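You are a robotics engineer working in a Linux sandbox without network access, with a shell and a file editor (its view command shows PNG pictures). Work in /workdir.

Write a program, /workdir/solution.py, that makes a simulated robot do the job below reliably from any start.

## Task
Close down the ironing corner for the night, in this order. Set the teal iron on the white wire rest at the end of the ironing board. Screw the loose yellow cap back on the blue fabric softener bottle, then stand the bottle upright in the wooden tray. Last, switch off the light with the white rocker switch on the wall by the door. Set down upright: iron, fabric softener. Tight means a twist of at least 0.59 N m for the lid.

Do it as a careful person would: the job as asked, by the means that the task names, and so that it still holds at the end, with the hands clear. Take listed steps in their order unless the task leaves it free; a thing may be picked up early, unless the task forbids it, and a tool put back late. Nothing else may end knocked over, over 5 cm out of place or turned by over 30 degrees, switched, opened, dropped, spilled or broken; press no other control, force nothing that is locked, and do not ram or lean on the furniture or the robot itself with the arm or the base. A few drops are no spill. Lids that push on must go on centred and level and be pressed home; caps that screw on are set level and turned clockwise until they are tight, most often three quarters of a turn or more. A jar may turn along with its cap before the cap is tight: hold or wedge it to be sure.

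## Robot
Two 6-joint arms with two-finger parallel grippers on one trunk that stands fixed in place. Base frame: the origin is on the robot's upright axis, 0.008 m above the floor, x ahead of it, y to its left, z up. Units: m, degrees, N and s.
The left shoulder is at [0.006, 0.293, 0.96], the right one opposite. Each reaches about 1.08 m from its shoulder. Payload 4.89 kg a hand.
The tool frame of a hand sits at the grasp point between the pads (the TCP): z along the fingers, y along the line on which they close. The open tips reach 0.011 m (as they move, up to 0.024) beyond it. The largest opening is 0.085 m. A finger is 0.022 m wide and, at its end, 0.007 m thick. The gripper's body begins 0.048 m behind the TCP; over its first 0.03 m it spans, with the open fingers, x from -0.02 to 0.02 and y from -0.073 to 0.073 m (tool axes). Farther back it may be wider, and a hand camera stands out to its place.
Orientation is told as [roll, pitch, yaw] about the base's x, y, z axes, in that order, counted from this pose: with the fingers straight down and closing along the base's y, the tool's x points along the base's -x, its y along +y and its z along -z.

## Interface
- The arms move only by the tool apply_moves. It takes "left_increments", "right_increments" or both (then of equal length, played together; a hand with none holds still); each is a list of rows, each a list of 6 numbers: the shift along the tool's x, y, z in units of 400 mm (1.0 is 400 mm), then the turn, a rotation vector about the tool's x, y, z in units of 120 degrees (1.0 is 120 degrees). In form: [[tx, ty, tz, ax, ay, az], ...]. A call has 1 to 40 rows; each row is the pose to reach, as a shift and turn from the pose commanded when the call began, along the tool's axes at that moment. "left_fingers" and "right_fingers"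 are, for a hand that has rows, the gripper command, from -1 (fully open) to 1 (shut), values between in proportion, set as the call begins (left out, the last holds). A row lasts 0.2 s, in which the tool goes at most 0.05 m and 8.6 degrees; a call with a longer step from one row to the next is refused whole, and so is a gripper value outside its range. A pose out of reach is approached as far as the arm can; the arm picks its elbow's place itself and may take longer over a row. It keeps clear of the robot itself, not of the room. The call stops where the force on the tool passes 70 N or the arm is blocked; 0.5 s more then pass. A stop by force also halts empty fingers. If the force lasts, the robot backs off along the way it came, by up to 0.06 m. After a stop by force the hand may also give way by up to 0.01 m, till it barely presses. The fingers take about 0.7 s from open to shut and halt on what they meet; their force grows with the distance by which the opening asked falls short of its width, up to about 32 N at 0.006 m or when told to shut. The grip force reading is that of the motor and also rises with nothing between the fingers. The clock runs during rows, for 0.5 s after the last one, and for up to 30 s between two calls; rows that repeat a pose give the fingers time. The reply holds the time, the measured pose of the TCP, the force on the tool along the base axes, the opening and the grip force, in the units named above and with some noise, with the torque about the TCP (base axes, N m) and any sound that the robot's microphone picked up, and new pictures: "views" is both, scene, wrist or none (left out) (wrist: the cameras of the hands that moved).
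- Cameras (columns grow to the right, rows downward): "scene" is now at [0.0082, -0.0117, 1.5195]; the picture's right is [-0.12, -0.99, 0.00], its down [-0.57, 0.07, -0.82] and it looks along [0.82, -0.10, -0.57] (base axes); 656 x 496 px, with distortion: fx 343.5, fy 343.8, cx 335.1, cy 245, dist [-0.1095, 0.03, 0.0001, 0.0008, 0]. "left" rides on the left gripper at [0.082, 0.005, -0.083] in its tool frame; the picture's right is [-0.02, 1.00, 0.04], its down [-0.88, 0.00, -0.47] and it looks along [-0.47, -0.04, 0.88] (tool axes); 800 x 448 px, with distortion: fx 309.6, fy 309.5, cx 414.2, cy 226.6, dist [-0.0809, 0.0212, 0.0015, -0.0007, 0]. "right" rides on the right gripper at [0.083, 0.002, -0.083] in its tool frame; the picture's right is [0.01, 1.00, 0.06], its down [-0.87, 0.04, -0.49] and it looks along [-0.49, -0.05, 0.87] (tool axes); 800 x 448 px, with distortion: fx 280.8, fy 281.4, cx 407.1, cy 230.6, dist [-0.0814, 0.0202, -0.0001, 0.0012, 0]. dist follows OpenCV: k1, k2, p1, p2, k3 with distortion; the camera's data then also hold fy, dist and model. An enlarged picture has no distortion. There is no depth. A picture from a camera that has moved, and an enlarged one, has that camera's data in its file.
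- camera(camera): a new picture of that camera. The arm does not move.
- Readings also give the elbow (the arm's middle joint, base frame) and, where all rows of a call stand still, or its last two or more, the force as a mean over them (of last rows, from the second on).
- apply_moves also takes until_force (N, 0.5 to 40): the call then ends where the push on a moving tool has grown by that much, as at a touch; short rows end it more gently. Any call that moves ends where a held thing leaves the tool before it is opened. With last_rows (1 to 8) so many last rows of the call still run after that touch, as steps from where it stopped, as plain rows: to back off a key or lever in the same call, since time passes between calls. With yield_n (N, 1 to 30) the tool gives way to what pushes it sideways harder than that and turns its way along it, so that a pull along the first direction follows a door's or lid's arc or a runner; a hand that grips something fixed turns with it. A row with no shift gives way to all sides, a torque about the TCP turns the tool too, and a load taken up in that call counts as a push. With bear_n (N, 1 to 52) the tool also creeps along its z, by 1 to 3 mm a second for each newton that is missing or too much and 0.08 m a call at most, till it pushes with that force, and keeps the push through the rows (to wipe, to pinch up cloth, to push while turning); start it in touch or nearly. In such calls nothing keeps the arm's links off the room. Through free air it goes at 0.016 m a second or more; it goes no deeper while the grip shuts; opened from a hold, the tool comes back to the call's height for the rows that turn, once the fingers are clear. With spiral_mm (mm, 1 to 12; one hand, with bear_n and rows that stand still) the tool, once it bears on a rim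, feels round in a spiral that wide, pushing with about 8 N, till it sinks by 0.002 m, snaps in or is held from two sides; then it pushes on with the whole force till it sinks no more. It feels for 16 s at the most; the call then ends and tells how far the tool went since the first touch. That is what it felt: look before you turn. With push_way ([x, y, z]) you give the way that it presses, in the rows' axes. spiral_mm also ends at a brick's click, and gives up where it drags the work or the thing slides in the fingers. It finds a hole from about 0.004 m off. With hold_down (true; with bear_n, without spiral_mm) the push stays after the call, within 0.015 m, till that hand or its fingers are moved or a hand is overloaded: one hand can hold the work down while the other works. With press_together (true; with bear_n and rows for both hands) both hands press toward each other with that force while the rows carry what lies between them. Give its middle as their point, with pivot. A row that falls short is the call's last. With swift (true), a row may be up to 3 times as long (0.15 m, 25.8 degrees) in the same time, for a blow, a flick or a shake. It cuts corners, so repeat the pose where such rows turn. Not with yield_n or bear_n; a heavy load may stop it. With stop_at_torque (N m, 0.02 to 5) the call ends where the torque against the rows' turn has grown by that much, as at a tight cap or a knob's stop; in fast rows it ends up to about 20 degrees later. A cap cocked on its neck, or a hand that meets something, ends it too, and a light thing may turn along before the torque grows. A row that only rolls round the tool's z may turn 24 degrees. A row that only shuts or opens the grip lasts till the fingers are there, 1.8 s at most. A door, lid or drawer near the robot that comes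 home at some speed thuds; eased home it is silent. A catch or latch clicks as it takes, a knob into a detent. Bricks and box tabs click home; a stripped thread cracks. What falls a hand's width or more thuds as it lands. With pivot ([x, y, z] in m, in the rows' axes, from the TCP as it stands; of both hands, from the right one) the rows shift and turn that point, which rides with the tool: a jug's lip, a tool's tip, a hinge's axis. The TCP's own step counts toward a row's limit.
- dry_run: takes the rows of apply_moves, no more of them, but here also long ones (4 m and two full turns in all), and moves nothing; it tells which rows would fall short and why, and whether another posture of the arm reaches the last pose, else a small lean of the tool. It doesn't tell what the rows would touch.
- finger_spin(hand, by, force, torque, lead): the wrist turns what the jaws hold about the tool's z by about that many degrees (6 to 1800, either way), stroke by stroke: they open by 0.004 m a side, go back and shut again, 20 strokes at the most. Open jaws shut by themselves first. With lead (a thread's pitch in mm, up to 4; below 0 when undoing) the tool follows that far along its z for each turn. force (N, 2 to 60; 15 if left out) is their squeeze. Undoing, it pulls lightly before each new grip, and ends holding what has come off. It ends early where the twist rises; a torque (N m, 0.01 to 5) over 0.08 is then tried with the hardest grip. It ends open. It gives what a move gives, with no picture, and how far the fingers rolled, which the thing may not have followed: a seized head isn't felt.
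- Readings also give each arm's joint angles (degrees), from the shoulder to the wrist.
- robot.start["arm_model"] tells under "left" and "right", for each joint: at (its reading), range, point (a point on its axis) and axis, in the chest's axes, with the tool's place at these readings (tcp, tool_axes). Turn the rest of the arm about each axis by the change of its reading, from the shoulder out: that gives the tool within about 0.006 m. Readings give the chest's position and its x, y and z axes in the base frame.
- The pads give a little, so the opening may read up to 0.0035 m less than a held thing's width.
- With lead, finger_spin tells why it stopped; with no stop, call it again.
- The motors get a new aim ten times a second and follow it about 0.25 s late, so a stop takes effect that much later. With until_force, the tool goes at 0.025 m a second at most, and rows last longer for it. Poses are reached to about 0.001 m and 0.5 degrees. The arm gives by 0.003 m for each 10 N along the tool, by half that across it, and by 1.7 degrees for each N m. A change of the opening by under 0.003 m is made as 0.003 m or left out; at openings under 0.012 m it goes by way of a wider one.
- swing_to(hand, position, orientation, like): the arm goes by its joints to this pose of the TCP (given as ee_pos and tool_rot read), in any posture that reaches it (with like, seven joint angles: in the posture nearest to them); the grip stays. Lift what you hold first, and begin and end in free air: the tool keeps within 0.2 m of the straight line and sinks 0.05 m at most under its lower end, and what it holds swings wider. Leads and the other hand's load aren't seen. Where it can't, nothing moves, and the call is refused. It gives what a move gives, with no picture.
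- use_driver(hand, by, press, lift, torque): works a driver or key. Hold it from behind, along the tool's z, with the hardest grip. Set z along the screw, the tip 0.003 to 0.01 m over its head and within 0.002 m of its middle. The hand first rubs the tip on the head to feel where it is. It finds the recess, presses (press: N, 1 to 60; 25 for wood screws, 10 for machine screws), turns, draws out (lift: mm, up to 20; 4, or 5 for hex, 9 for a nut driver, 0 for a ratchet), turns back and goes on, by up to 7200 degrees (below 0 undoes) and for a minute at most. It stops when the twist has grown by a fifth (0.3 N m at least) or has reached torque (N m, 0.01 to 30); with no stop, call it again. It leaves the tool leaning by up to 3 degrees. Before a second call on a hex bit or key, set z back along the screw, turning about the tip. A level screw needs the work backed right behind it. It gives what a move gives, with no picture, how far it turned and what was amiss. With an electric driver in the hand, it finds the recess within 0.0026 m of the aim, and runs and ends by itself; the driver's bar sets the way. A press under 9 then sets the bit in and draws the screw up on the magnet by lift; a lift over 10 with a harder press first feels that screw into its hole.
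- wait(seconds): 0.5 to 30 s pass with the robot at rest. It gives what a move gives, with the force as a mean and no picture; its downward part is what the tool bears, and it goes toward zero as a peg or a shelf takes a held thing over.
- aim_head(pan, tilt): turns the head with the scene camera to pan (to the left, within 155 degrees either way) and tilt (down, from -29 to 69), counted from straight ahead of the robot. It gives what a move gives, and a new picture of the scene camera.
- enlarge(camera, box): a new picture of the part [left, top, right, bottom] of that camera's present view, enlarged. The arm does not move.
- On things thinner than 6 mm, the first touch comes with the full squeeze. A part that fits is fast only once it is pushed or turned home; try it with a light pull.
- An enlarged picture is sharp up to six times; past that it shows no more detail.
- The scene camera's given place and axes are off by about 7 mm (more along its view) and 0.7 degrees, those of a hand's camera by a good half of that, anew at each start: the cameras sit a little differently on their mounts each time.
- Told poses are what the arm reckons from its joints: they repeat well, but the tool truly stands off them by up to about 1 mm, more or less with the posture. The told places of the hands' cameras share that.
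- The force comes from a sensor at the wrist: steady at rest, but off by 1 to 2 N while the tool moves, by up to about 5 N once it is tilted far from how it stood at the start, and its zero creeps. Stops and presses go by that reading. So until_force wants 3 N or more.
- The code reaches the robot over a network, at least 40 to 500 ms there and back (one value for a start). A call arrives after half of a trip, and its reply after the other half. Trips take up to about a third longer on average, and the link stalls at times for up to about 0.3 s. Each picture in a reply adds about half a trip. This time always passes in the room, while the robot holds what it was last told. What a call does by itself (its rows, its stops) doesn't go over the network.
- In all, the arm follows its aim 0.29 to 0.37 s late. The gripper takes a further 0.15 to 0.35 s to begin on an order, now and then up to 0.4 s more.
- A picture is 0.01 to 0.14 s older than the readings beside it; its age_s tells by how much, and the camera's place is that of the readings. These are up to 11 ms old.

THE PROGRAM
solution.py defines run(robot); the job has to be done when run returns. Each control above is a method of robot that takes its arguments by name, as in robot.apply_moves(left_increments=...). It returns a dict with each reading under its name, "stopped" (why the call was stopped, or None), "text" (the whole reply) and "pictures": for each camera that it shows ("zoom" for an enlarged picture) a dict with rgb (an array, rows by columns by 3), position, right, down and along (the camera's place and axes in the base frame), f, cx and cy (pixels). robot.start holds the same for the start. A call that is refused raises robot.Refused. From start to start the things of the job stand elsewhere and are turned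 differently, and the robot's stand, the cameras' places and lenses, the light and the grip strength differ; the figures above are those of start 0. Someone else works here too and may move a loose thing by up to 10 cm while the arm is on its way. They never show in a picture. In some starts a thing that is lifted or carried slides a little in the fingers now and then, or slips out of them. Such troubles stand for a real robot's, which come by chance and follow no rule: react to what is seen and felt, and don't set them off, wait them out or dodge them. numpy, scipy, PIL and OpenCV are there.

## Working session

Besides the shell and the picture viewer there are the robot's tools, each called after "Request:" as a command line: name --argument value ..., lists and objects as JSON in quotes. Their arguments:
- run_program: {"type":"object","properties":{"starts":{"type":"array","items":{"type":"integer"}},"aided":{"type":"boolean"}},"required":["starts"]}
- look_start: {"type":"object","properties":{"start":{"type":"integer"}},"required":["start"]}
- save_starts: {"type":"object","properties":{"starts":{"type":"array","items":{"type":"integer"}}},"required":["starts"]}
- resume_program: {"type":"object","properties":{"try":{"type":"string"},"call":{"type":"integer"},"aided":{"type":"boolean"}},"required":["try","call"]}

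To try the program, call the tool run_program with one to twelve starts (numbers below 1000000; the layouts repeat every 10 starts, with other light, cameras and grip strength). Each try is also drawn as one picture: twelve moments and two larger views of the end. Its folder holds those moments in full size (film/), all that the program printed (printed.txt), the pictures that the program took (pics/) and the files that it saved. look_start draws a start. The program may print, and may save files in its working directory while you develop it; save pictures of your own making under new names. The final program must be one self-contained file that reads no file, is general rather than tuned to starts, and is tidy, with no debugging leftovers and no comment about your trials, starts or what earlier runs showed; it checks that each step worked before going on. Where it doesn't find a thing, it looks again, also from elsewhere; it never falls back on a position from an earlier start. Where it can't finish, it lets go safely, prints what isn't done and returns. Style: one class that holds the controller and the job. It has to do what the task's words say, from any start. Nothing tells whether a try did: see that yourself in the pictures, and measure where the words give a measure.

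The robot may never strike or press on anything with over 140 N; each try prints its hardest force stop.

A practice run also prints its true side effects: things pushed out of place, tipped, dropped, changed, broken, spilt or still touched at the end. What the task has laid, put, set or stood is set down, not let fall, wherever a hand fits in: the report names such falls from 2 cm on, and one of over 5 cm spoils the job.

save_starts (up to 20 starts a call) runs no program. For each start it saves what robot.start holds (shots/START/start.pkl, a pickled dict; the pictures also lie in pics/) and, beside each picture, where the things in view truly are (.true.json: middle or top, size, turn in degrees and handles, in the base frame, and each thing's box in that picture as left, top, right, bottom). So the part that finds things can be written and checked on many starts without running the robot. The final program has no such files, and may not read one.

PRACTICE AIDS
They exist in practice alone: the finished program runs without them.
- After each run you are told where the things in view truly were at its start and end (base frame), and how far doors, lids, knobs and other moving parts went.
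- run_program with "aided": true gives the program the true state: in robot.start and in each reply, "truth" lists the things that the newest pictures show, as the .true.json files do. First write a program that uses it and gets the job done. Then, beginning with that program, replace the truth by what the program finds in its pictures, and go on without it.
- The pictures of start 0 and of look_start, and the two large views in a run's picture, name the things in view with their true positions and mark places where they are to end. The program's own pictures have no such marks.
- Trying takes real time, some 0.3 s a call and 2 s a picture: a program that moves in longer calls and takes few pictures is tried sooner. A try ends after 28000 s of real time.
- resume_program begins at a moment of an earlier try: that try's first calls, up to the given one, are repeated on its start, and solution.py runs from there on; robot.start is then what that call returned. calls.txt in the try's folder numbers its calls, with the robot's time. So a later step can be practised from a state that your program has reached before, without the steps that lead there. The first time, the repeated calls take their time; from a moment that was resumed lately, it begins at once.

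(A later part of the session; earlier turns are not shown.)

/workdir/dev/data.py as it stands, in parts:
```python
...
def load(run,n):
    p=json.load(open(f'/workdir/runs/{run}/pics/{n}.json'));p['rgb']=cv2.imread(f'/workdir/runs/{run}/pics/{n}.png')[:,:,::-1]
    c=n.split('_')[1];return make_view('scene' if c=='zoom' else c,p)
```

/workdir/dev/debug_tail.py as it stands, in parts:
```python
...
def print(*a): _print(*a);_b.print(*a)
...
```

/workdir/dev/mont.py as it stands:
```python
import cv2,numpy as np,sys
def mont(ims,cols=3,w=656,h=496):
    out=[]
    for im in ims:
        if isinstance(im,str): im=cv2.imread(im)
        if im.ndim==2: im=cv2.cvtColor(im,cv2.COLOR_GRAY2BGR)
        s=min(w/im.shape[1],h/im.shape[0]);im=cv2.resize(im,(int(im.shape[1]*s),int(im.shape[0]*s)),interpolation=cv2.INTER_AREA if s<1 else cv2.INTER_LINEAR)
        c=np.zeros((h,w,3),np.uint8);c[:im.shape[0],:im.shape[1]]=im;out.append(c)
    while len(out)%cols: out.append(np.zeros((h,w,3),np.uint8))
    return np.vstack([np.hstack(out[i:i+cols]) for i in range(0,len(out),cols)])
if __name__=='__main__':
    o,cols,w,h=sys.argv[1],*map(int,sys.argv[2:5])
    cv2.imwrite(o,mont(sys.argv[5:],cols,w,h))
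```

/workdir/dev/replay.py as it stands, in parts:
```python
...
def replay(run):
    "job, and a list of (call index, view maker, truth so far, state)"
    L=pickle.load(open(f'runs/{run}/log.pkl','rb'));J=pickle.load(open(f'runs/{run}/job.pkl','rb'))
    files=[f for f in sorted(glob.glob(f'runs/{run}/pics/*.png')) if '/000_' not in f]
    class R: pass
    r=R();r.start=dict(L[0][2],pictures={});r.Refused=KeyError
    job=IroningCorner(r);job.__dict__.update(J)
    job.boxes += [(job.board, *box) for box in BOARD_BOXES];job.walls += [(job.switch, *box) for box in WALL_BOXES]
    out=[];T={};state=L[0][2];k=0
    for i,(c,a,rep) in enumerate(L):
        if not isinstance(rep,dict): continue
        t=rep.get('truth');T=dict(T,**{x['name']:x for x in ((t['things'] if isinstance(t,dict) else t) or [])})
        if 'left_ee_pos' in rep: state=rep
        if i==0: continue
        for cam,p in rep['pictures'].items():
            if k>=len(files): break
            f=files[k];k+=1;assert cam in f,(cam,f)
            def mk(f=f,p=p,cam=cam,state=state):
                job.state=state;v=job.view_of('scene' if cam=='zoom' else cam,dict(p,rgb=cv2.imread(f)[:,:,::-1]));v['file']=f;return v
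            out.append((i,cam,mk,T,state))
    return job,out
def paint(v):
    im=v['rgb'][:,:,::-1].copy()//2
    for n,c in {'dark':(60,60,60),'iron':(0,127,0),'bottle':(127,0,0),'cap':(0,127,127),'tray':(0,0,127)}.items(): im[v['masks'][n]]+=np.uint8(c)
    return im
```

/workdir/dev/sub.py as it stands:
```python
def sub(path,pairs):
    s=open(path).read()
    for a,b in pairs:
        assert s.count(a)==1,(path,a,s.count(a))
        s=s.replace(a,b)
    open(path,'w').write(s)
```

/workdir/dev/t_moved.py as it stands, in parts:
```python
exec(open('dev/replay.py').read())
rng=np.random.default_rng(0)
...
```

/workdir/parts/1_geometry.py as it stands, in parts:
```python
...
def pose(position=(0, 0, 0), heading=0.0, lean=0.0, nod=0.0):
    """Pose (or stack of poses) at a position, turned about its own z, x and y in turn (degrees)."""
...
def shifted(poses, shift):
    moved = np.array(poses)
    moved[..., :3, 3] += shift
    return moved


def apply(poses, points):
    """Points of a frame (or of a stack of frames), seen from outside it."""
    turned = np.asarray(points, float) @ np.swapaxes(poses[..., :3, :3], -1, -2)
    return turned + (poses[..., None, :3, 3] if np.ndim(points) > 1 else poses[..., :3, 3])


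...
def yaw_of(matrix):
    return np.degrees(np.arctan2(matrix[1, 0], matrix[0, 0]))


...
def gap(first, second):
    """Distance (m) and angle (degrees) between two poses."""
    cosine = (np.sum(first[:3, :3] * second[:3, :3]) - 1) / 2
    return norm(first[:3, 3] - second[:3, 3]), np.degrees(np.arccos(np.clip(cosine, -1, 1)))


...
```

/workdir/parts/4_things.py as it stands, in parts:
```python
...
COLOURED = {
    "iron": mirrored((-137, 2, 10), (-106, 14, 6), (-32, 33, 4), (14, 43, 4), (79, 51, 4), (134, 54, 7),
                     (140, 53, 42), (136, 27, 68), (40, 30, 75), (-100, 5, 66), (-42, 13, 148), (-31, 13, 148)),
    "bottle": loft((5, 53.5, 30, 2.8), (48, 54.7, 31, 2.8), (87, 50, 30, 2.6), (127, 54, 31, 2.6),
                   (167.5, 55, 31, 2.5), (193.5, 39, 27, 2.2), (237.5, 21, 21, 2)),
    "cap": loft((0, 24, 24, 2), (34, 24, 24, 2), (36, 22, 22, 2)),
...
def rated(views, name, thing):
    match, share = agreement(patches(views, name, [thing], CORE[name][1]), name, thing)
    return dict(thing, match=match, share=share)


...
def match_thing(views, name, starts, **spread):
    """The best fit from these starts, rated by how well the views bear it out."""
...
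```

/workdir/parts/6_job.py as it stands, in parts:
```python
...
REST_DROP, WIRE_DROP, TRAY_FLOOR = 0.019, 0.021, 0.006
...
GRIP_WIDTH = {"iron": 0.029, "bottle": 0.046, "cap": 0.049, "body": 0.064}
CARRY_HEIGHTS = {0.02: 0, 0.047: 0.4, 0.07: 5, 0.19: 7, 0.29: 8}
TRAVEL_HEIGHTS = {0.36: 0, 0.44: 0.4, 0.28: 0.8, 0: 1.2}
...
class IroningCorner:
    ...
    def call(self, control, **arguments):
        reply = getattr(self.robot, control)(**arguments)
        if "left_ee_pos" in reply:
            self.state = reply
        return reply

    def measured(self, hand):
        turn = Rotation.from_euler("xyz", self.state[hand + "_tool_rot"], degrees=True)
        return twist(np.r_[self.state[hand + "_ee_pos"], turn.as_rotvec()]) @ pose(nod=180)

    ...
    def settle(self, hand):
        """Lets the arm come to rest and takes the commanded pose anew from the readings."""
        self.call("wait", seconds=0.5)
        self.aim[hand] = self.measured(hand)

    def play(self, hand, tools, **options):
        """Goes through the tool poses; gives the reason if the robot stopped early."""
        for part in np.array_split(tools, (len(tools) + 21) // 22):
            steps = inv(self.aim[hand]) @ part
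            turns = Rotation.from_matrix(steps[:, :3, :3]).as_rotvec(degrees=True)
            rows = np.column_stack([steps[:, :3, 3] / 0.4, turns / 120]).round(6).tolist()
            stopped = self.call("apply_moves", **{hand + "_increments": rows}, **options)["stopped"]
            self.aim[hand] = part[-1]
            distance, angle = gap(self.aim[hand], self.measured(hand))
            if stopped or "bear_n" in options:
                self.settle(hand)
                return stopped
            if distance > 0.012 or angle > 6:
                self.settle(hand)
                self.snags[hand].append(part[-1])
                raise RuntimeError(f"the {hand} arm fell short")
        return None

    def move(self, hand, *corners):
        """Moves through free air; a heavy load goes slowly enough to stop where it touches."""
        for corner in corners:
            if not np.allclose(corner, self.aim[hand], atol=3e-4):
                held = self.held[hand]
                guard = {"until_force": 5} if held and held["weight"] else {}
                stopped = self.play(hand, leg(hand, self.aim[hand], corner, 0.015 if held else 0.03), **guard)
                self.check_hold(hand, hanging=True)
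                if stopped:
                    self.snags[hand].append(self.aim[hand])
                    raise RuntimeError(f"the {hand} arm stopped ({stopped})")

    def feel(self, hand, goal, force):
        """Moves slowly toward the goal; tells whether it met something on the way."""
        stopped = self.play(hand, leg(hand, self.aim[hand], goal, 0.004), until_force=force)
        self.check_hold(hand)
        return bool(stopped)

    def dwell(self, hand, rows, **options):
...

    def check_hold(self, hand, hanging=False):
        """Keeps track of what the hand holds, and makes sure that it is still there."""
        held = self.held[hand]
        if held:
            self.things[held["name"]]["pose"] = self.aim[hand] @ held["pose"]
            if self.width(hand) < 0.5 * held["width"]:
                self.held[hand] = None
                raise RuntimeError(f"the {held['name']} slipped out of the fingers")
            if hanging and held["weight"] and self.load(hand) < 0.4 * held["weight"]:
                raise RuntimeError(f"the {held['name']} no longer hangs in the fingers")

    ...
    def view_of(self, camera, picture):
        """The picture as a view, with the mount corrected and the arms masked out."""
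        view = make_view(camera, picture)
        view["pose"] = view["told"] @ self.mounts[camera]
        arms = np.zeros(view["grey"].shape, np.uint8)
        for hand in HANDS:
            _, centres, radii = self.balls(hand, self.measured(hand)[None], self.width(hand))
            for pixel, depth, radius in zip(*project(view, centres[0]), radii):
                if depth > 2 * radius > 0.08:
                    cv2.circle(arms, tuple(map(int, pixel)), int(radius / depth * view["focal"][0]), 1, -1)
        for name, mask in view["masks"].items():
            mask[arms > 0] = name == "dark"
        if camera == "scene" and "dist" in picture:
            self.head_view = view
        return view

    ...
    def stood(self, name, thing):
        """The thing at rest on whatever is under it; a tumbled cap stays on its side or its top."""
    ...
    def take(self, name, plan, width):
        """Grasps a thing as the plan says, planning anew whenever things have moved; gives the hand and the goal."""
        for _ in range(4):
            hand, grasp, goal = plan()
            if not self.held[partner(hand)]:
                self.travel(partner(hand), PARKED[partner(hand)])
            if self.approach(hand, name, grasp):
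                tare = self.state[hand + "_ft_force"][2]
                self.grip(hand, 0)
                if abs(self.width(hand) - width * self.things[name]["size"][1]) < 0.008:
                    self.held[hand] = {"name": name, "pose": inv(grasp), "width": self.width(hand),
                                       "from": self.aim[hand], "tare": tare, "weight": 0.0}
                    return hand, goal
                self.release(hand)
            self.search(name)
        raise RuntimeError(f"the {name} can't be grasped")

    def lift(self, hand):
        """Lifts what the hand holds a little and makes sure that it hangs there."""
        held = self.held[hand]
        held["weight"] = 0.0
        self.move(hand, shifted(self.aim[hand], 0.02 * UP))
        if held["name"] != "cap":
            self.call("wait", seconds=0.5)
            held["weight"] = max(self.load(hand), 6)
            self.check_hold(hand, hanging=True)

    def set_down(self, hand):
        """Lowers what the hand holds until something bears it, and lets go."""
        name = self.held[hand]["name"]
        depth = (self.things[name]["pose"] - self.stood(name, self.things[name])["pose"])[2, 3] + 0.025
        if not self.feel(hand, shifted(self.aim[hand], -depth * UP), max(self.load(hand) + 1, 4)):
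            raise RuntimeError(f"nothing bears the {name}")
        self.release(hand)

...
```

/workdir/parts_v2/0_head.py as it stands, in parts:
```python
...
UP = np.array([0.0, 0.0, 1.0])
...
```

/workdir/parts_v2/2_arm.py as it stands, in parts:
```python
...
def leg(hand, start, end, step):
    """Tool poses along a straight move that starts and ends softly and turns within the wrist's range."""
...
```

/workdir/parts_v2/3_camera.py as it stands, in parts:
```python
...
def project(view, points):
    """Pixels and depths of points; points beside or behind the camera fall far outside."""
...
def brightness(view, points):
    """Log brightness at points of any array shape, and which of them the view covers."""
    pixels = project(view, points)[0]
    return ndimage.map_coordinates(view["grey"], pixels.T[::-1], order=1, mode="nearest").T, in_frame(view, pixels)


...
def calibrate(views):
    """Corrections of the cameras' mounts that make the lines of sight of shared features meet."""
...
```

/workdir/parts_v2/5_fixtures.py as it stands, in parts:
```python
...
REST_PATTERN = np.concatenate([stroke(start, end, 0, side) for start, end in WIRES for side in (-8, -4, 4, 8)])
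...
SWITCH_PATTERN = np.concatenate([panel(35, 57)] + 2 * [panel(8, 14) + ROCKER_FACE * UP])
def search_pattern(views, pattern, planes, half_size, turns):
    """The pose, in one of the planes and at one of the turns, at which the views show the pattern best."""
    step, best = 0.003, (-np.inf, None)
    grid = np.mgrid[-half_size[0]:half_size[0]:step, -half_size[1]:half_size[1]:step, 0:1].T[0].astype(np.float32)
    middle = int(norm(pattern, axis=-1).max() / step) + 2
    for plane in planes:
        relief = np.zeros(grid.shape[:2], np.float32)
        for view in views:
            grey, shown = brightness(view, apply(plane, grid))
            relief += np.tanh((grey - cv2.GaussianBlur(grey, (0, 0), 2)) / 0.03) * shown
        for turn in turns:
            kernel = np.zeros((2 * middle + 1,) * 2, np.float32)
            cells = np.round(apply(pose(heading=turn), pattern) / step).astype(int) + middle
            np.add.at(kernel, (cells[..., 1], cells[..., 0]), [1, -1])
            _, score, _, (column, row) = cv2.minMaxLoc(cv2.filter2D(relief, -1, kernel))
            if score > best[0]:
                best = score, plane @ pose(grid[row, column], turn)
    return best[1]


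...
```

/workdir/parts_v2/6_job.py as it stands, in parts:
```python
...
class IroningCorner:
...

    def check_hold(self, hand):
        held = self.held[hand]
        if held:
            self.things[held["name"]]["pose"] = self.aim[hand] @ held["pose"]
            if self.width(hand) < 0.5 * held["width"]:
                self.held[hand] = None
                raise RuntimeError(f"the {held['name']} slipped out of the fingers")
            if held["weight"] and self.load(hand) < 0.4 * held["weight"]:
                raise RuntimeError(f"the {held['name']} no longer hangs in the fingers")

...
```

```bash
cd /workdir && sed -n 52,64p runs/023_start32/debug.txt | cut -c1-240; sed -n 86,100p runs/023_start32/debug.txt | cut -c1-240; cat > v/t1.py <<'E'
exec(open('dev/replay.py').read())
job,P=replay('023_start32')
V=[mk() for i,c,mk,T,s in P if i in (126,127)]
T=[T for i,c,mk,T,s in P if i==127][0]['iron']
th=job.stood('iron',dict(job.things['iron'],pose=pose(T['centre'],T['yaw'])))
known=rated(V,'iron',th);fit=match_thing(V,'iron',[known]);print(known['match'],known['share'],fit['match'],fit['share'],gap(known['pose'],fit['pose']))
ims=[]
for v in V:
    im=paint(v)
    for t,c in((th,(255,255,255)),(fit,(0,0,255))):
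        cv2.polylines(im,[cv2.convexHull(project(v,apply(t['pose'],COLOURED['iron']*t['size']))[0].round().astype(np.int32))],True,c,1)
    ims+= [cv2.resize(x,(800,int(800*x.shape[0]/x.shape[1]))) for x in (im,)]
    ims.append(cv2.resize(v['rgb'][:,:,::-1],ims[-1].shape[1::-1]))
cv2.imwrite('v/a.png',np.vstack([np.hstack(ims[:2]),np.hstack(ims[2:])]))
E
python3 v/t1.py
```

```text
 > close_bottle [] call 110
      #111 b c i t iron [-0.2  0.5  3.6] 0d m0.88 | bottle [-0.2 -1.   2.6] -0d m0.96 | cap [0.5 0.3 2.6] 0d m0.91 | tray [0.8 1.1 2.6] -1d m0.87
      #112 b c i t iron [-0.2  0.5  3.6] 0d m0.88 | bottle [-0.2 -1.   2.6] -0d m0.96 | cap [0.5 0.3 2.6] 0d m0.90 | tray [0.8 1.1 2.6] -1d m0.87
 > take ['bottle'] call 112
      #119 b c i t iron [-0.2  0.5  3.6] 0d m0.88 | bottle [-1.3 -0.4  2.6] 3d m0.97 | cap [0.5 0.3 2.6] 0d m0.92 | tray [0.8 1.1 2.6] -1d m0.91
   # 120 214.1 right {'until_force': 6} [0.7519, 0.1822, 1.0459] F [-2.3, -0.7, 2.7] w 0.0853  
      #123 b c i t iron [-0.2  0.5  3.6] 0d m0.88 | bottle [-1.3 -0.4  2.6] 3d m0.96 | cap [0.5 0.3 2.6] 0d m0.91 | tray [0.8 1.1 2.6] -1d m0.91
   # 124 219.8 right {'until_force': 6} [0.7594, 0.2336, 1.0274] F [-2.5, -1.0, 1.4] w 0.0853  
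      #127 b c i!MOVED t iron [-12.8  -2.    3.6] -8d m0.92 | bottle [-1.3 -0.4  2.6] 3d m0.96 | cap [0.5 0.3 2.6] 0d m0.94 | tray [0.8 1.1 2.6] -1d m0.90
      #129 b c i t iron [-12.8  -2.    3.6] -8d m0.84 | bottle [-1.3 -0.4  2.6] 3d m0.96 | cap [0.5 0.3 2.6] 0d m0.91 | tray [0.8 1.1 2.6] -1d m0.87
      #133 b c i t iron [-12.8  -2.    3.6] -8d m0.85 | bottle [-1.5 -0.4  2.6] 2d m0.97 | cap [0.5 0.3 2.6] 0d m0.91 | tray [0.8 1.1 2.6] -1d m0.91
   # 134 230.3 right {'until_force': 6} [0.7506, 0.182, 1.047] F [-2.7, -0.5, 2.5] w 0.0853  
      #137 b c i t iron [-12.8  -2.    3.6] -8d m0.85 | bottle [-1.5 -0.4  2.6] 2d m0.97 | cap [0.5 0.3 2.6] 0d m0.91 | tray [0.8 1.1 2.6] -1d m0.91
 > tighten_cap ['left'] call 178
   # 179 339.0 left {'hand': 'left', 'by': 720, 'force': 15, 'torque': 0.8, 'lead': 3} [0.7636, 0.2539, 1.1404] F [0.6, 0.1, -0.1] w 0.0729 the twist at the wrist rose to the torque asked for {'fingers rolled': 249.0, 'strokes': 4}
   # 181 341.8 left {'left_fingers': -1.0} [0.7635, 0.2538, 1.1405] F [0.7, 0.1, 0.1] w 0.0848  
   # 184 349.6 right {'right_fingers': -1.0} [0.7585, 0.2331, 1.0273] F [-2.6, -1.0, 2.5] w 0.0853  
      #189 b i t iron [-12.8  -3.    3.6] -8d m0.85 | bottle [ 0.5 -3.4  2.6] 2d m0.91 | tray [0.8 1.1 2.6] -1d m0.87
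 > rest_iron [] call 189
      #190 b i t iron [-12.8  -3.    3.6] -8d m0.85 | bottle [ 0.5 -3.4  2.6] 2d m0.91 | tray [0.8 1.1 2.6] -1d m0.87
 > take ['iron'] call 190
      plan iron left grasp [-98.   0. 180.] goal [-0.008 -0.    -0.019] -90 0.0s
      #196 b i!MOVED t iron [ 0.9 -1.1  3.6] -1d m0.92 | bottle [ 0.5 -3.4  2.6] 2d m0.91 | tray [0.8 1.1 2.6] -1d m0.87
      #197 b i t iron [ 0.9 -1.1  3.6] -1d m0.89 | bottle [ 0.5 -3.4  2.6] 2d m0.92 | tray [0.8 1.1 2.6] -1d m0.87
      plan iron left grasp [-91.   0. 180.] goal [-0.008 -0.    -0.019] -90 0.0s
      #204 b i t iron [ 0.2 -0.3  3.6] -0d m0.91 | bottle [ 0.5 -3.4  2.6] 2d m0.91 | tray [0.8 1.1 2.6] -1d m0.87
   # 205 382.7 left {'until_force': 6} [0.4611, -0.0505, 1.0437] F [0.9, -0.2, 0.5] w 0.0848  
      #208 b i t iron [ 0.2 -0.3  3.6] -0d m0.92 | bottle [ 0.5 -3.4  2.6] 2d m0.89 | tray [0.8 1.1 2.6] -1d m0.88
0.8448198394328257 0.954857444561774 0.9239739334991706 0.9702155767729538 (np.float64(0.012898894981854113), np.float64(8.146607974033595))
```

View /workdir/v/a.png

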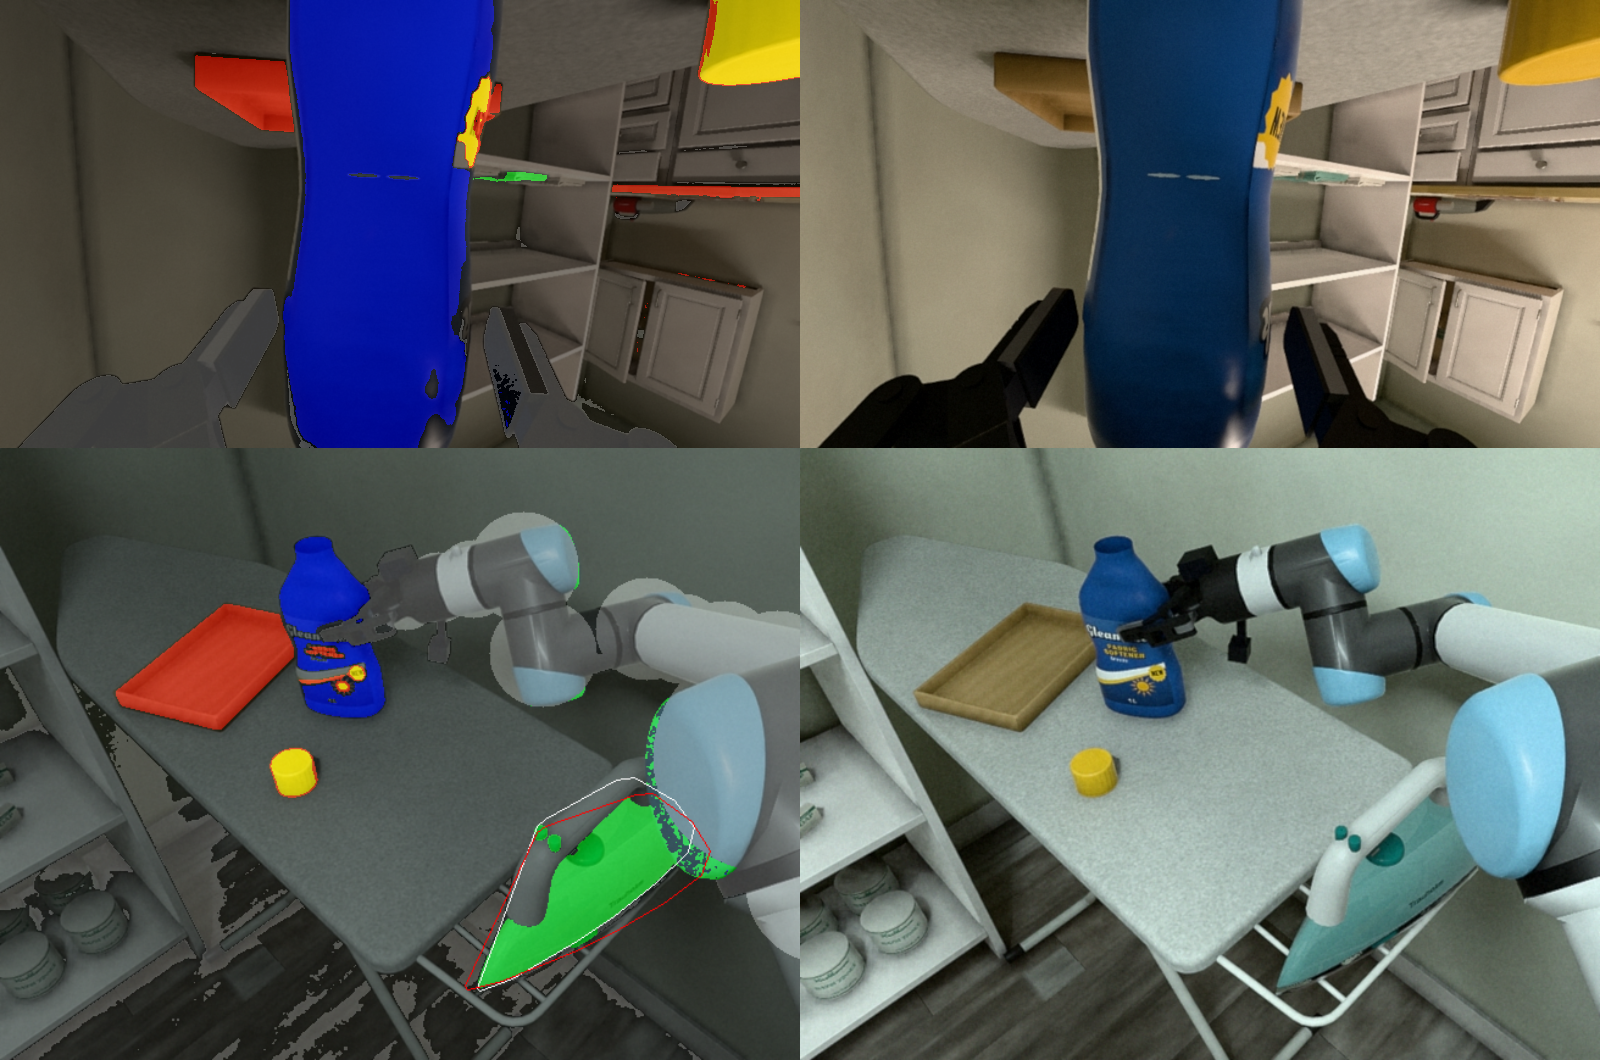

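```bash
cd /workdir && cat dev/data.py; cat > v/t2.py <<'E'
exec(open('dev/replay.py').read())
run=sys.argv[1]
job,P=replay(run)
L=pickle.load(open(f'runs/{run}/log.pkl','rb'))
job.state=L[0][2]
V=[job.view_of(c,dict(p,rgb=cv2.imread(f'runs/{run}/pics/000_{c}.png')[:,:,::-1])) for c,p in L[0][2]['pictures'].items()]
print([(i,c) for i,c,*_ in P[:26]])
V+=[mk() for i,c,mk,T,s in P[:11]]
true=job.switch
m=calibrate(V)
for v in V: v['pose']=v['told']@m[v['camera']]
board=job.board
facing = board @ pose(heading=0 if inv(board)[1, 3] > 0 else 180)
walls = [facing @ pose((0, -distance, 0.33), lean=-90) for distance in np.arange(0.2, 0.6, 0.008)]
wv=[v for v in V if v['camera']!='left']
rough = search_pattern(wv, SWITCH_PATTERN, walls, (0.55, 0.2), [0])
print(apply(inv(board),rough[:3,3]),apply(inv(board),true[:3,3]))
V.append(P[11][2]());V[-1]['pose']=V[-1]['told']@m['scene']
ims=[]
for v in V:
    g,sh=brightness(v,apply(true,SWITCH_PATTERN));print(v['camera'],sh.mean().round(2),np.mean(np.tanh((g[:,0]-g[:,1])/.05)*sh[:,0]).round(2))
    if sh.any():
        im=v['rgb'][:,:,::-1].copy()
        for t,c in((true,(0,255,0)),(rough,(0,0,255))):
            cv2.polylines(im,[cv2.convexHull(project(v,apply(t,SWITCH_PATTERN[:,1]))[0].round().astype(np.int32))],True,c,1)
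        ims.append(cv2.resize(im,(640,400)))
while len(ims)%3: ims.append(ims[0]*0)
cv2.imwrite('v/a.png',np.vstack([np.hstack(ims[i:i+3]) for i in range(0,len(ims),3)]))
E
python3 v/t2.py 023_start56
```

```text
import glob,pickle,json,time,sys
sys.path.insert(0,'/workdir/dev')
from mont import mont
exec(''.join(open(f).read() for f in sorted(glob.glob('/workdir/parts/[0-8]*.py'))))
np.set_printoptions(precision=2,suppress=True,linewidth=200)
def truth(s):
    T={}
    for c in ['scene','left','right']:
        for t in json.load(open(f'/workdir/shots/{s%10}/pics/000_{c}.true.json'))['things']:
            T.setdefault(t['name'],t)
    return T
def views_of(run,cal=True):
    P,T=pickle.load(open(f'/workdir/runs/{run}/pics.pkl','rb'))
    V=[]
    for p in P:
        v=make_view([c for c in MOUNT_SPREAD if p['tag'].startswith(c)][0],p);v['tag']=p['tag'];v['state']=p['state'];V.append(v)
    if cal:
        M=pickle.load(open('/workdir/dev/mounts.pkl','rb'))[int(run.split('start')[1])]
        for v in V: v['pose']=v['told']@M[v['camera']]
    return V
def true_board(T):
    r=T['ironing board iron rest'];a=T['laundry light switch']['axis']
    return pose(np.array(r['top'])+[0,0,0.019],(r['yaw']+np.degrees(np.arctan2(a[1],a[0])))/2)
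def true_pose(t): return pose(t['centre'][:2]+[t['foot_top_z'][0]],t['yaw'])
def m6(M): return np.r_[M[:3,3]*1000,Rotation.from_matrix(M[:3,:3]).as_rotvec(degrees=True)]
def draw(V,name,th,margin=0.015,cols=5,w=320,h=260,out='v/a.png'):
    ims=[]
    for v in V:
        pts=apply(th['pose'],COLOURED[name]*th['size']);px=project(v,pts)[0]
        if not in_frame(v,px).any(): continue
        K=3;im=cv2.resize(v['rgb'][:,:,::-1],None,fx=K,fy=K);px=(px+.5)*K
        cv2.polylines(im,[cv2.convexHull(px.astype(np.int32))],True,(0,0,255),1)
        for p in (patch(v,name,pts,margin) or {'edge':[]})['edge']: cv2.circle(im,tuple(((p+.5)*K).astype(int)),2,(0,255,0),-1)
        a=np.maximum(px.min(0)-40,0).astype(int);b=(px.max(0)+40).astype(int)
        ims.append(im[a[1]:b[1],a[0]:b[0]])
    cv2.imwrite(out,mont(ims,cols,w,h))
def load(run,n):
    p=json.load(open(f'/workdir/runs/{run}/pics/{n}.json'));p['rgb']=cv2.imread(f'/workdir/runs/{run}/pics/{n}.png')[:,:,::-1]
    c=n.split('_')[1];return make_view('scene' if c=='zoom' else c,p)
[(3, 'left'), (7, 'left'), (10, 'left'), (14, 'left'), (17, 'left'), (20, 'right'), (23, 'right'), (27, 'right'), (31, 'right'), (34, 'right'), (35, 'scene'), (36, 'zoom'), (39, 'left'), (43, 'left'), (46, 'left'), (50, 'left'), (54, 'left'), (57, 'right'), (60, 'right'), (64, 'right'), (68, 'right'), (71, 'right'), (72, 'scene'), (73, 'zoom'), (74, 'scene'), (77, 'zoom')]
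[-0.04 -0.3   0.32] [-0.04 -0.31  0.32]
scene 1.0 0.71
right 0.8 -0.07
left 0.05 0.03
left 0.0 0.0
left 0.0 0.0
left 0.0 0.0
left 0.0 0.0
left 0.0 0.0
right 0.0 0.0
right 0.0 0.0
right 0.0 0.0
right 0.37 0.32
right 1.0 0.68
scene 1.0 0.86
scene 0.0 0.0
```

View /workdir/v/a.png

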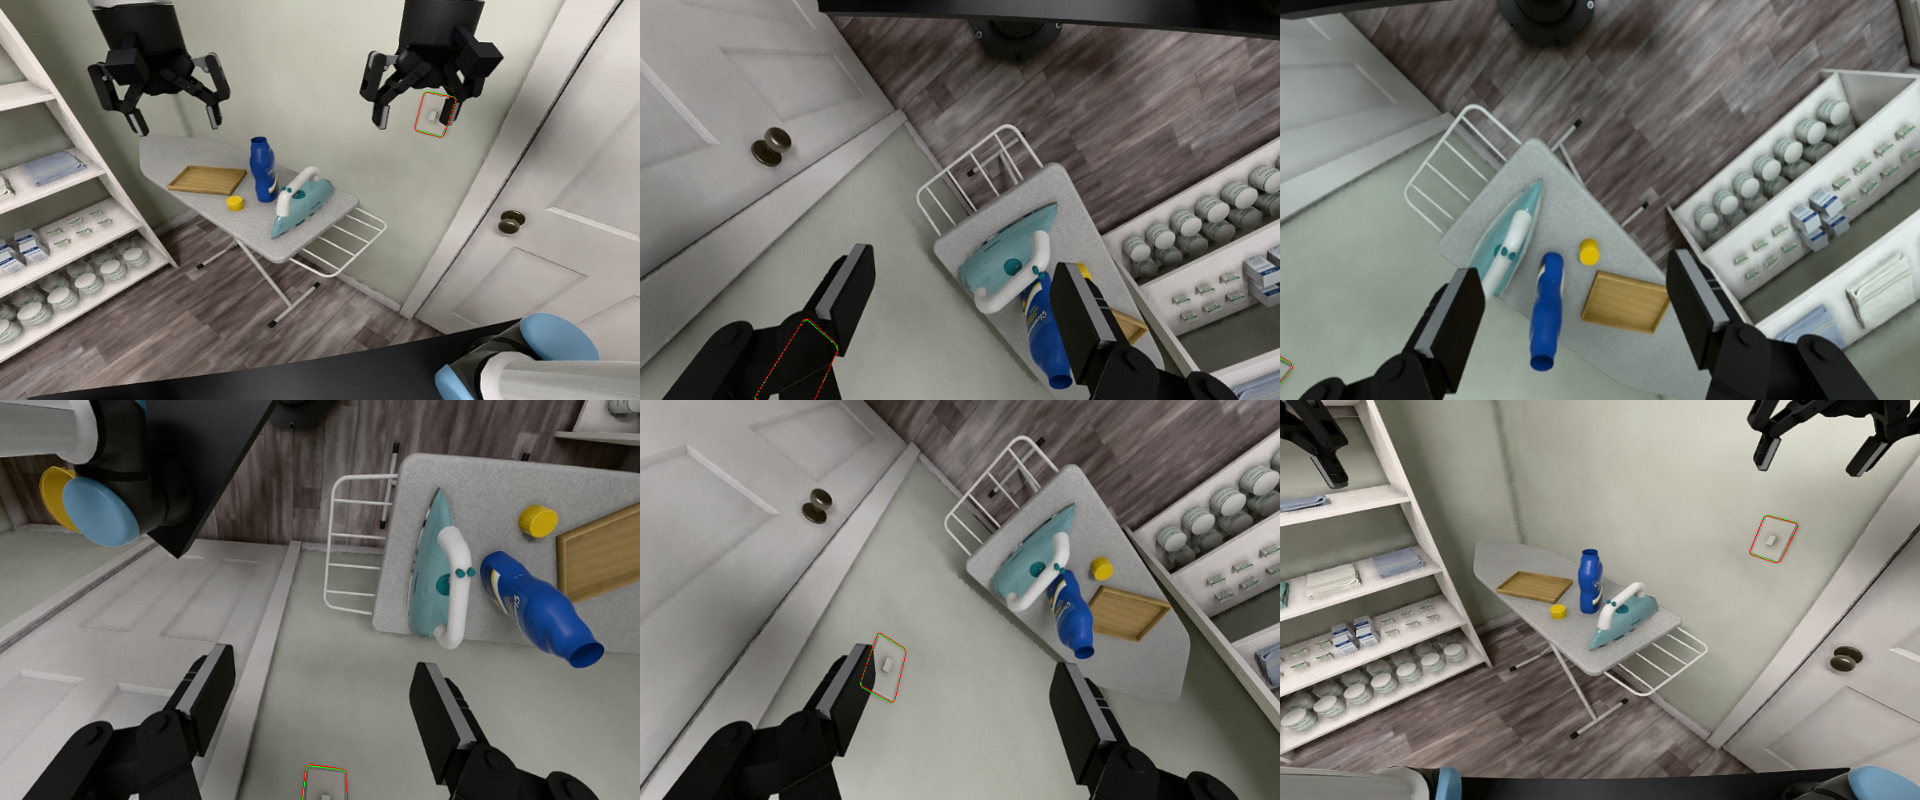

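```bash
cd /workdir && cat > v/t3.py <<'E'
exec(open('dev/replay.py').read())
def scores(views,pattern,planes,half_size,mode):
    step=0.003
    grid = np.mgrid[-half_size[0]:half_size[0]:step, -half_size[1]:half_size[1]:step, 0:1].T[0].astype(np.float32)
    middle = int(norm(pattern, axis=-1).max() / step) + 2
    kernel = np.zeros((2 * middle + 1,) * 2, np.float32)
    cells = np.round(pattern / step).astype(int) + middle
    np.add.at(kernel, (cells[..., 1], cells[..., 0]), [1, -1])
    S=[];X=[]
    for plane in planes:
        relief = np.zeros(grid.shape[:2], np.float32)
        for view in views:
            grey, shown = brightness(view, apply(plane, grid))
            d=(grey - cv2.GaussianBlur(grey, (0, 0), 2))
            r=np.tanh(d / 0.03) * shown
            if mode==1: r=r*(cv2.dilate(np.abs(d),None,iterations=3)<0.3)
            if mode==2: r=np.tanh(d / 0.015) * shown
            relief += r
        S.append(cv2.filter2D(relief, -1, kernel));X.append(apply(plane,grid))
    return np.array(S).ravel(),np.array(X).reshape(-1,3)
for run in sorted(glob.glob('runs/023_*')):
    run=run[5:]
    job,P=replay(run)
    L=pickle.load(open(f'runs/{run}/log.pkl','rb'))
    job.state=L[0][2]
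    V=[job.view_of(c,dict(p,rgb=cv2.imread(f'runs/{run}/pics/000_{c}.png')[:,:,::-1])) for c,p in L[0][2]['pictures'].items()]
    V+=[mk() for i,c,mk,T,s in P[:11]]
    board=job.board
    facing = board @ pose(heading=0 if inv(board)[1, 3] > 0 else 180)
    walls = [facing @ pose((0, -distance, 0.33), lean=-90) for distance in np.arange(0.2, 0.6, 0.008)]
    wv=[v for v in V if v['camera']!='left'];out=[]
    for mode in (0,1):
        S,X=scores(wv,SWITCH_PATTERN,walls,(.55,.2),mode);near=norm(X-job.switch[:3,3],axis=1)<.08
        out.append(f"{S[near].max():.0f} vs {S[~near].max():.0f} at {apply(inv(board),X[~near][S[~near].argmax()])}")
    print(run,apply(inv(board),job.switch[:3,3]),out,flush=True)
E
python3 v/t3.py; ls runs/023_start56/pics | grep png | sed -n 14,16p; python3 - <<'E'
import pickle
L=pickle.load(open('/workdir/runs/023_start56/log.pkl','rb'));print(L[36][1],L[73][1])
E
```

```text
023_start32 [-0.12 -0.39  0.32] ['1876 vs 1154 at [-0.32 -0.38  0.29]', '1830 vs 907 at [-0.32 -0.39  0.13]']
023_start37 [-0.21 -0.3   0.32] ['2230 vs 1253 at [-0.41 -0.31  0.19]', '2030 vs 1016 at [-0.41 -0.3   0.13]']
023_start50 [-0.12 -0.24  0.32] ['2349 vs 1153 at [-0.32 -0.24  0.36]', '2194 vs 850 at [-0.32 -0.25  0.14]']
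023_start51 [-0.05 -0.3   0.32] ['1781 vs 1293 at [-0.24 -0.31  0.13]', '1706 vs 775 at [-0.24 -0.3   0.15]']
023_start52 [-0.12 -0.39  0.32] ['2360 vs 1112 at [-0.32 -0.38  0.28]', '2235 vs 943 at [-0.32 -0.39  0.14]']
023_start53 [-0.07 -0.3   0.32] ['1676 vs 837 at [-0.26 -0.3   0.15]', '1643 vs 753 at [-0.27 -0.31  0.17]']
023_start54 [-0.18 -0.31  0.32] ['1791 vs 1032 at [-0.37 -0.3   0.13]', '1730 vs 876 at [-0.38 -0.3   0.13]']
023_start55 [-0.02 -0.31  0.32] ['1735 vs 1393 at [-0.22 -0.31  0.14]', '1526 vs 1009 at [-0.22 -0.3   0.15]']
023_start56 [-0.04 -0.31  0.32] ['1210 vs 1234 at [-0.23 -0.3   0.27]', '1262 vs 717 at [-0.23 -0.3   0.13]']
023_start57 [-0.21 -0.3   0.32] ['2337 vs 1299 at [-0.41 -0.3   0.13]', '2180 vs 974 at [-0.41 -0.3   0.13]']
023_start58 [-0.12 -0.34  0.32] ['1894 vs 1024 at [-0.32 -0.34  0.19]', '1783 vs 772 at [-0.32 -0.34  0.15]']
023_start59 [-0.04 -0.3   0.32] ['1908 vs 1145 at [-0.24 -0.31  0.28]', '1948 vs 871 at [-0.24 -0.3   0.13]']
045_scene.png
046_zoom.png
051_left.png
{'camera': 'scene', 'box': [524, 197, 622, 291]} {'camera': 'scene', 'box': [601, 164, 656, 270]}
```

```bash
cd /workdir && cat > v/t3.py <<'E'
exec(open('dev/replay.py').read())
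def scores(views,pattern,planes,half_size,turns):
    step=0.003
    grid = np.mgrid[-half_size[0]:half_size[0]:step, -half_size[1]:half_size[1]:step, 0:1].T[0].astype(np.float32)
    middle = int(norm(pattern, axis=-1).max() / step) + 2
    for plane in planes:
        relief = np.zeros(grid.shape[:2], np.float32)
        for view in views:
            grey, shown = brightness(view, apply(plane, grid))
            relief += np.tanh((grey - cv2.GaussianBlur(grey, (0, 0), 2)) / 0.03) * shown
        X=apply(plane,grid)
        for turn in turns:
            H=[]
            for half in (pattern[pattern[:,0,0]>0],pattern[pattern[:,0,0]<=0]):
                kernel = np.zeros((2 * middle + 1,) * 2, np.float32)
                cells = np.round(apply(pose(heading=turn), half) / step).astype(int) + middle
                np.add.at(kernel, (cells[..., 1], cells[..., 0]), [1, -1])
                H.append(cv2.filter2D(relief, -1, kernel))
            yield turn,X,(H[0]+H[1],np.sqrt(np.maximum(H[0],0)*np.maximum(H[1],0))*2)
for run in sorted(glob.glob('runs/023_*')):
    run=run[5:]
    job,P=replay(run)
    L=pickle.load(open(f'runs/{run}/log.pkl','rb'))
    job.state=L[0][2]
    V=[job.view_of(c,dict(p,rgb=cv2.imread(f'runs/{run}/pics/000_{c}.png')[:,:,::-1])) for c,p in L[0][2]['pictures'].items()]
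    V+=[mk() for i,c,mk,T,s in P[:11]]
    board=job.board
    facing = board @ pose(heading=0 if inv(board)[1, 3] > 0 else 180)
    walls = [facing @ pose((0, -distance, 0.33), lean=-90) for distance in np.arange(0.2, 0.6, 0.008)]
    wv=[v for v in V if v['camera']!='left'];A=np.zeros((2,2));B=A*0
    for t,X,S in scores(wv,SWITCH_PATTERN,walls,(.55,.2),[0]):
        near=norm(X-job.switch[:3,3],axis=-1)<.08
        A=np.maximum(A,[[(s*near).max(),(s*~near).max()] for s in S])
    for t,X,S in scores(V,REST_PATTERN,[pose((0.65, 0, board[2,3] - WIRE_DROP))],(.55,.7),range(0,360,3)):
        near=(norm(X-board[:3,3],axis=-1)<.04)&(abs(t-yaw_of(board))<15)
        B=np.maximum(B,[[(s*near).max(),(s*~near).max()] for s in S])
    print(run,A[:,0]/A[:,1],B[:,0]/B[:,1],flush=True)
E
python3 v/t3.py
```

```text
023_start32 [1.63 1.63] [1.3  1.31]
023_start37 [1.78 1.78] [1.36 1.39]
023_start50 [2.04 2.04] [1.57 1.55]
023_start51 [1.38 1.35] [1.43 1.42]
023_start52 [2.12 2.2 ] [1.3  1.31]
023_start53 [2.   2.04] [1.61 1.57]
023_start54 [1.73 1.77] [1.38 1.38]
023_start55 [1.25 1.29] [1.53 1.51]
023_start56 [0.98 0.95] [1.58 1.57]
023_start57 [1.8  1.87] [1.27 1.29]
023_start58 [1.85 1.98] [1.36 1.37]
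023_start59 [1.67 1.66] [1.54 1.5 ]
```

```bash
cd /workdir && sed -i 's/for half in (pattern\[pattern\[:,0,0\]>0\],pattern\[pattern\[:,0,0\]<=0\]):/way=np.ptp(pattern,axis=1).argmax(axis=1)\n            for half in (pattern[way==0],pattern[way==1]):/' v/t3.py && python3 v/t3.py
```

```text
023_start32 [1.63 2.84] [1.3  1.47]
023_start37 [1.78 2.56] [1.36 1.44]
023_start50 [2.04 3.63] [1.57 1.53]
023_start51 [1.38 2.92] [1.43 1.45]
023_start52 [2.12 3.62] [1.3  1.49]
023_start53 [2.   2.37] [1.61 1.56]
023_start54 [1.73 2.72] [1.38 1.47]
023_start55 [1.25 2.88] [1.53 1.54]
023_start56 [0.98 1.99] [1.58 1.5 ]
023_start57 [1.8  3.18] [1.27 1.4 ]
023_start58 [1.85 2.65] [1.36 1.46]
023_start59 [1.67 2.97] [1.54 1.51]
```

```bash
cd /workdir && rm -rf parts_v3 && cp -r parts parts_v3 && cat > v/e.py <<'E'
import sys;sys.path.insert(0,'dev')
from sub import sub
sub('parts/5_fixtures.py',[
('''    """The pose, in one of the planes and at one of the turns, at which the views show the pattern best."""
''','''    """The pose, in one of the planes and at one of the turns, that best shows the strokes of both directions."""
'''),
('''    middle = int(norm(pattern, axis=-1).max() / step) + 2
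''','''    middle = int(norm(pattern, axis=-1).max() / step) + 2
    direction = np.ptp(pattern, axis=1).argmax(axis=1)[:, None]
'''),
('''            kernel = np.zeros((2 * middle + 1,) * 2, np.float32)
''','''            kernels = np.zeros((2, 2 * middle + 1, 2 * middle + 1), np.float32)
'''),
('''            np.add.at(kernel, (cells[..., 1], cells[..., 0]), [1, -1])
            _, score, _, (column, row) = cv2.minMaxLoc(cv2.filter2D(relief, -1, kernel))
''','''            np.add.at(kernels, (direction, cells[..., 1], cells[..., 0]), [1, -1])
            lengthwise, crosswise = (np.maximum(cv2.filter2D(relief, -1, kernel), 0) for kernel in kernels)
            _, score, _, (column, row) = cv2.minMaxLoc(lengthwise * crosswise)
''')])
sub('parts/6_job.py',[
('''CARRY_HEIGHTS =''','''LEAST_WEIGHT = {"iron": 8.0, "bottle": 6.0}
CARRY_HEIGHTS ='''),
('''            self.aim[hand] = part[-1]
            distance, angle = gap(self.aim[hand], self.measured(hand))
            if stopped or "bear_n" in options:
                self.settle(hand)
                return stopped
            if distance > 0.012 or angle > 6:
                self.settle(hand)
                self.snags[hand].append(part[-1])
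                raise RuntimeError(f"the {hand} arm fell short")
        return None
''','''            self.aim[hand] = part[-1]
            distance, angle = gap(part[-1], self.measured(hand))
            short = "bear_n" not in options and (distance > 0.012 or angle > 6)
            if stopped or short or "bear_n" in options:
                self.settle(hand)
            self.check_hold(hand)
            if stopped:
                return True
            if short:
                self.snags[hand].append(part[-1])
                raise RuntimeError(f"the {hand} arm fell short")
        return False
'''),
('''gives the reason if the robot stopped early''','''tells whether the robot stopped early'''),
('''        """Moves through free air; a heavy load goes slowly enough to stop where it touches."""
        for corner in corners:
            if not np.allclose(corner, self.aim[hand], atol=3e-4):
                held = self.held[hand]
                guard = {"until_force": 5} if held and held["weight"] else {}
                stopped = self.play(hand, leg(hand, self.aim[hand], corner, 0.015 if held else 0.03), **guard)
                self.check_hold(hand, hanging=True)
                if stopped:
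                    self.snags[hand].append(self.aim[hand])
                    raise RuntimeError(f"the {hand} arm stopped ({stopped})")
''','''        """Moves through free air. A heavy load stops at a jolt; if it still hangs, it goes on, but only once."""
        held = self.held[hand]
        guard = {"until_force": 5} if held and held["hangs"] else {}
        if guard:
            self.call("wait", seconds=0.5)
            self.check_hold(hand)
        for corner in corners:
            while not np.allclose(corner, self.aim[hand], atol=3e-4):
                if self.play(hand, leg(hand, self.aim[hand], corner, 0.015 if held else 0.03), **guard):
                    if not guard:
                        self.snags[hand].append(self.aim[hand])
                        raise RuntimeError(f"the {hand} arm was stopped")
                    if held["jolted"]:
                        raise RuntimeError(f"the {held['name']} keeps sliding or touching")
                    held["jolted"] = True
'''),
('''        stopped = self.play(hand, leg(hand, self.aim[hand], goal, 0.004), until_force=force)
        self.check_hold(hand)
        return bool(stopped)
''','''        return self.play(hand, leg(hand, self.aim[hand], goal, 0.004), until_force=force)
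'''),
('''    def check_hold(self, hand, hanging=False):''','''    def check_hold(self, hand):'''),
('''            if hanging and held["weight"] and self.load(hand) < 0.4 * held["weight"]:
''','''            if held["hangs"] and self.load(hand) < LEAST_WEIGHT[held["name"]]:
                held["hangs"] = False
'''),
('''int(radius / depth * view["focal"][0])''','''int(1.25 * radius / depth * view["focal"][0])'''),
('''"tare": tare, "weight": 0.0}''','''"tare": tare, "hangs": False}'''),
('''        """Lifts what the hand holds a little and makes sure that it hangs there."""
        held = self.held[hand]
        held["weight"] = 0.0
        self.move(hand, shifted(self.aim[hand], 0.02 * UP))
        if held["name"] != "cap":
            self.call("wait", seconds=0.5)
            held["weight"] = max(self.load(hand), 6)
            self.check_hold(hand, hanging=True)
''','''        """Lifts what the hand holds off what bears it; from then on its weight is watched."""
        held = self.held[hand]
        if not held["hangs"]:
            self.move(hand, shifted(self.aim[hand], 0.02 * UP))
        held.update(hangs=held["name"] in LEAST_WEIGHT, jolted=False)
'''),
('''        name = self.held[hand]["name"]
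        depth =''','''        name, self.held[hand]["hangs"] = self.held[hand]["name"], False
        depth ='''),
])
E
python3 v/e.py && cat runs/023_start50/calls.txt | head -3
```

```text
1 4.0 s apply_moves
2 5.4 s wait
3 5.9 s camera
```

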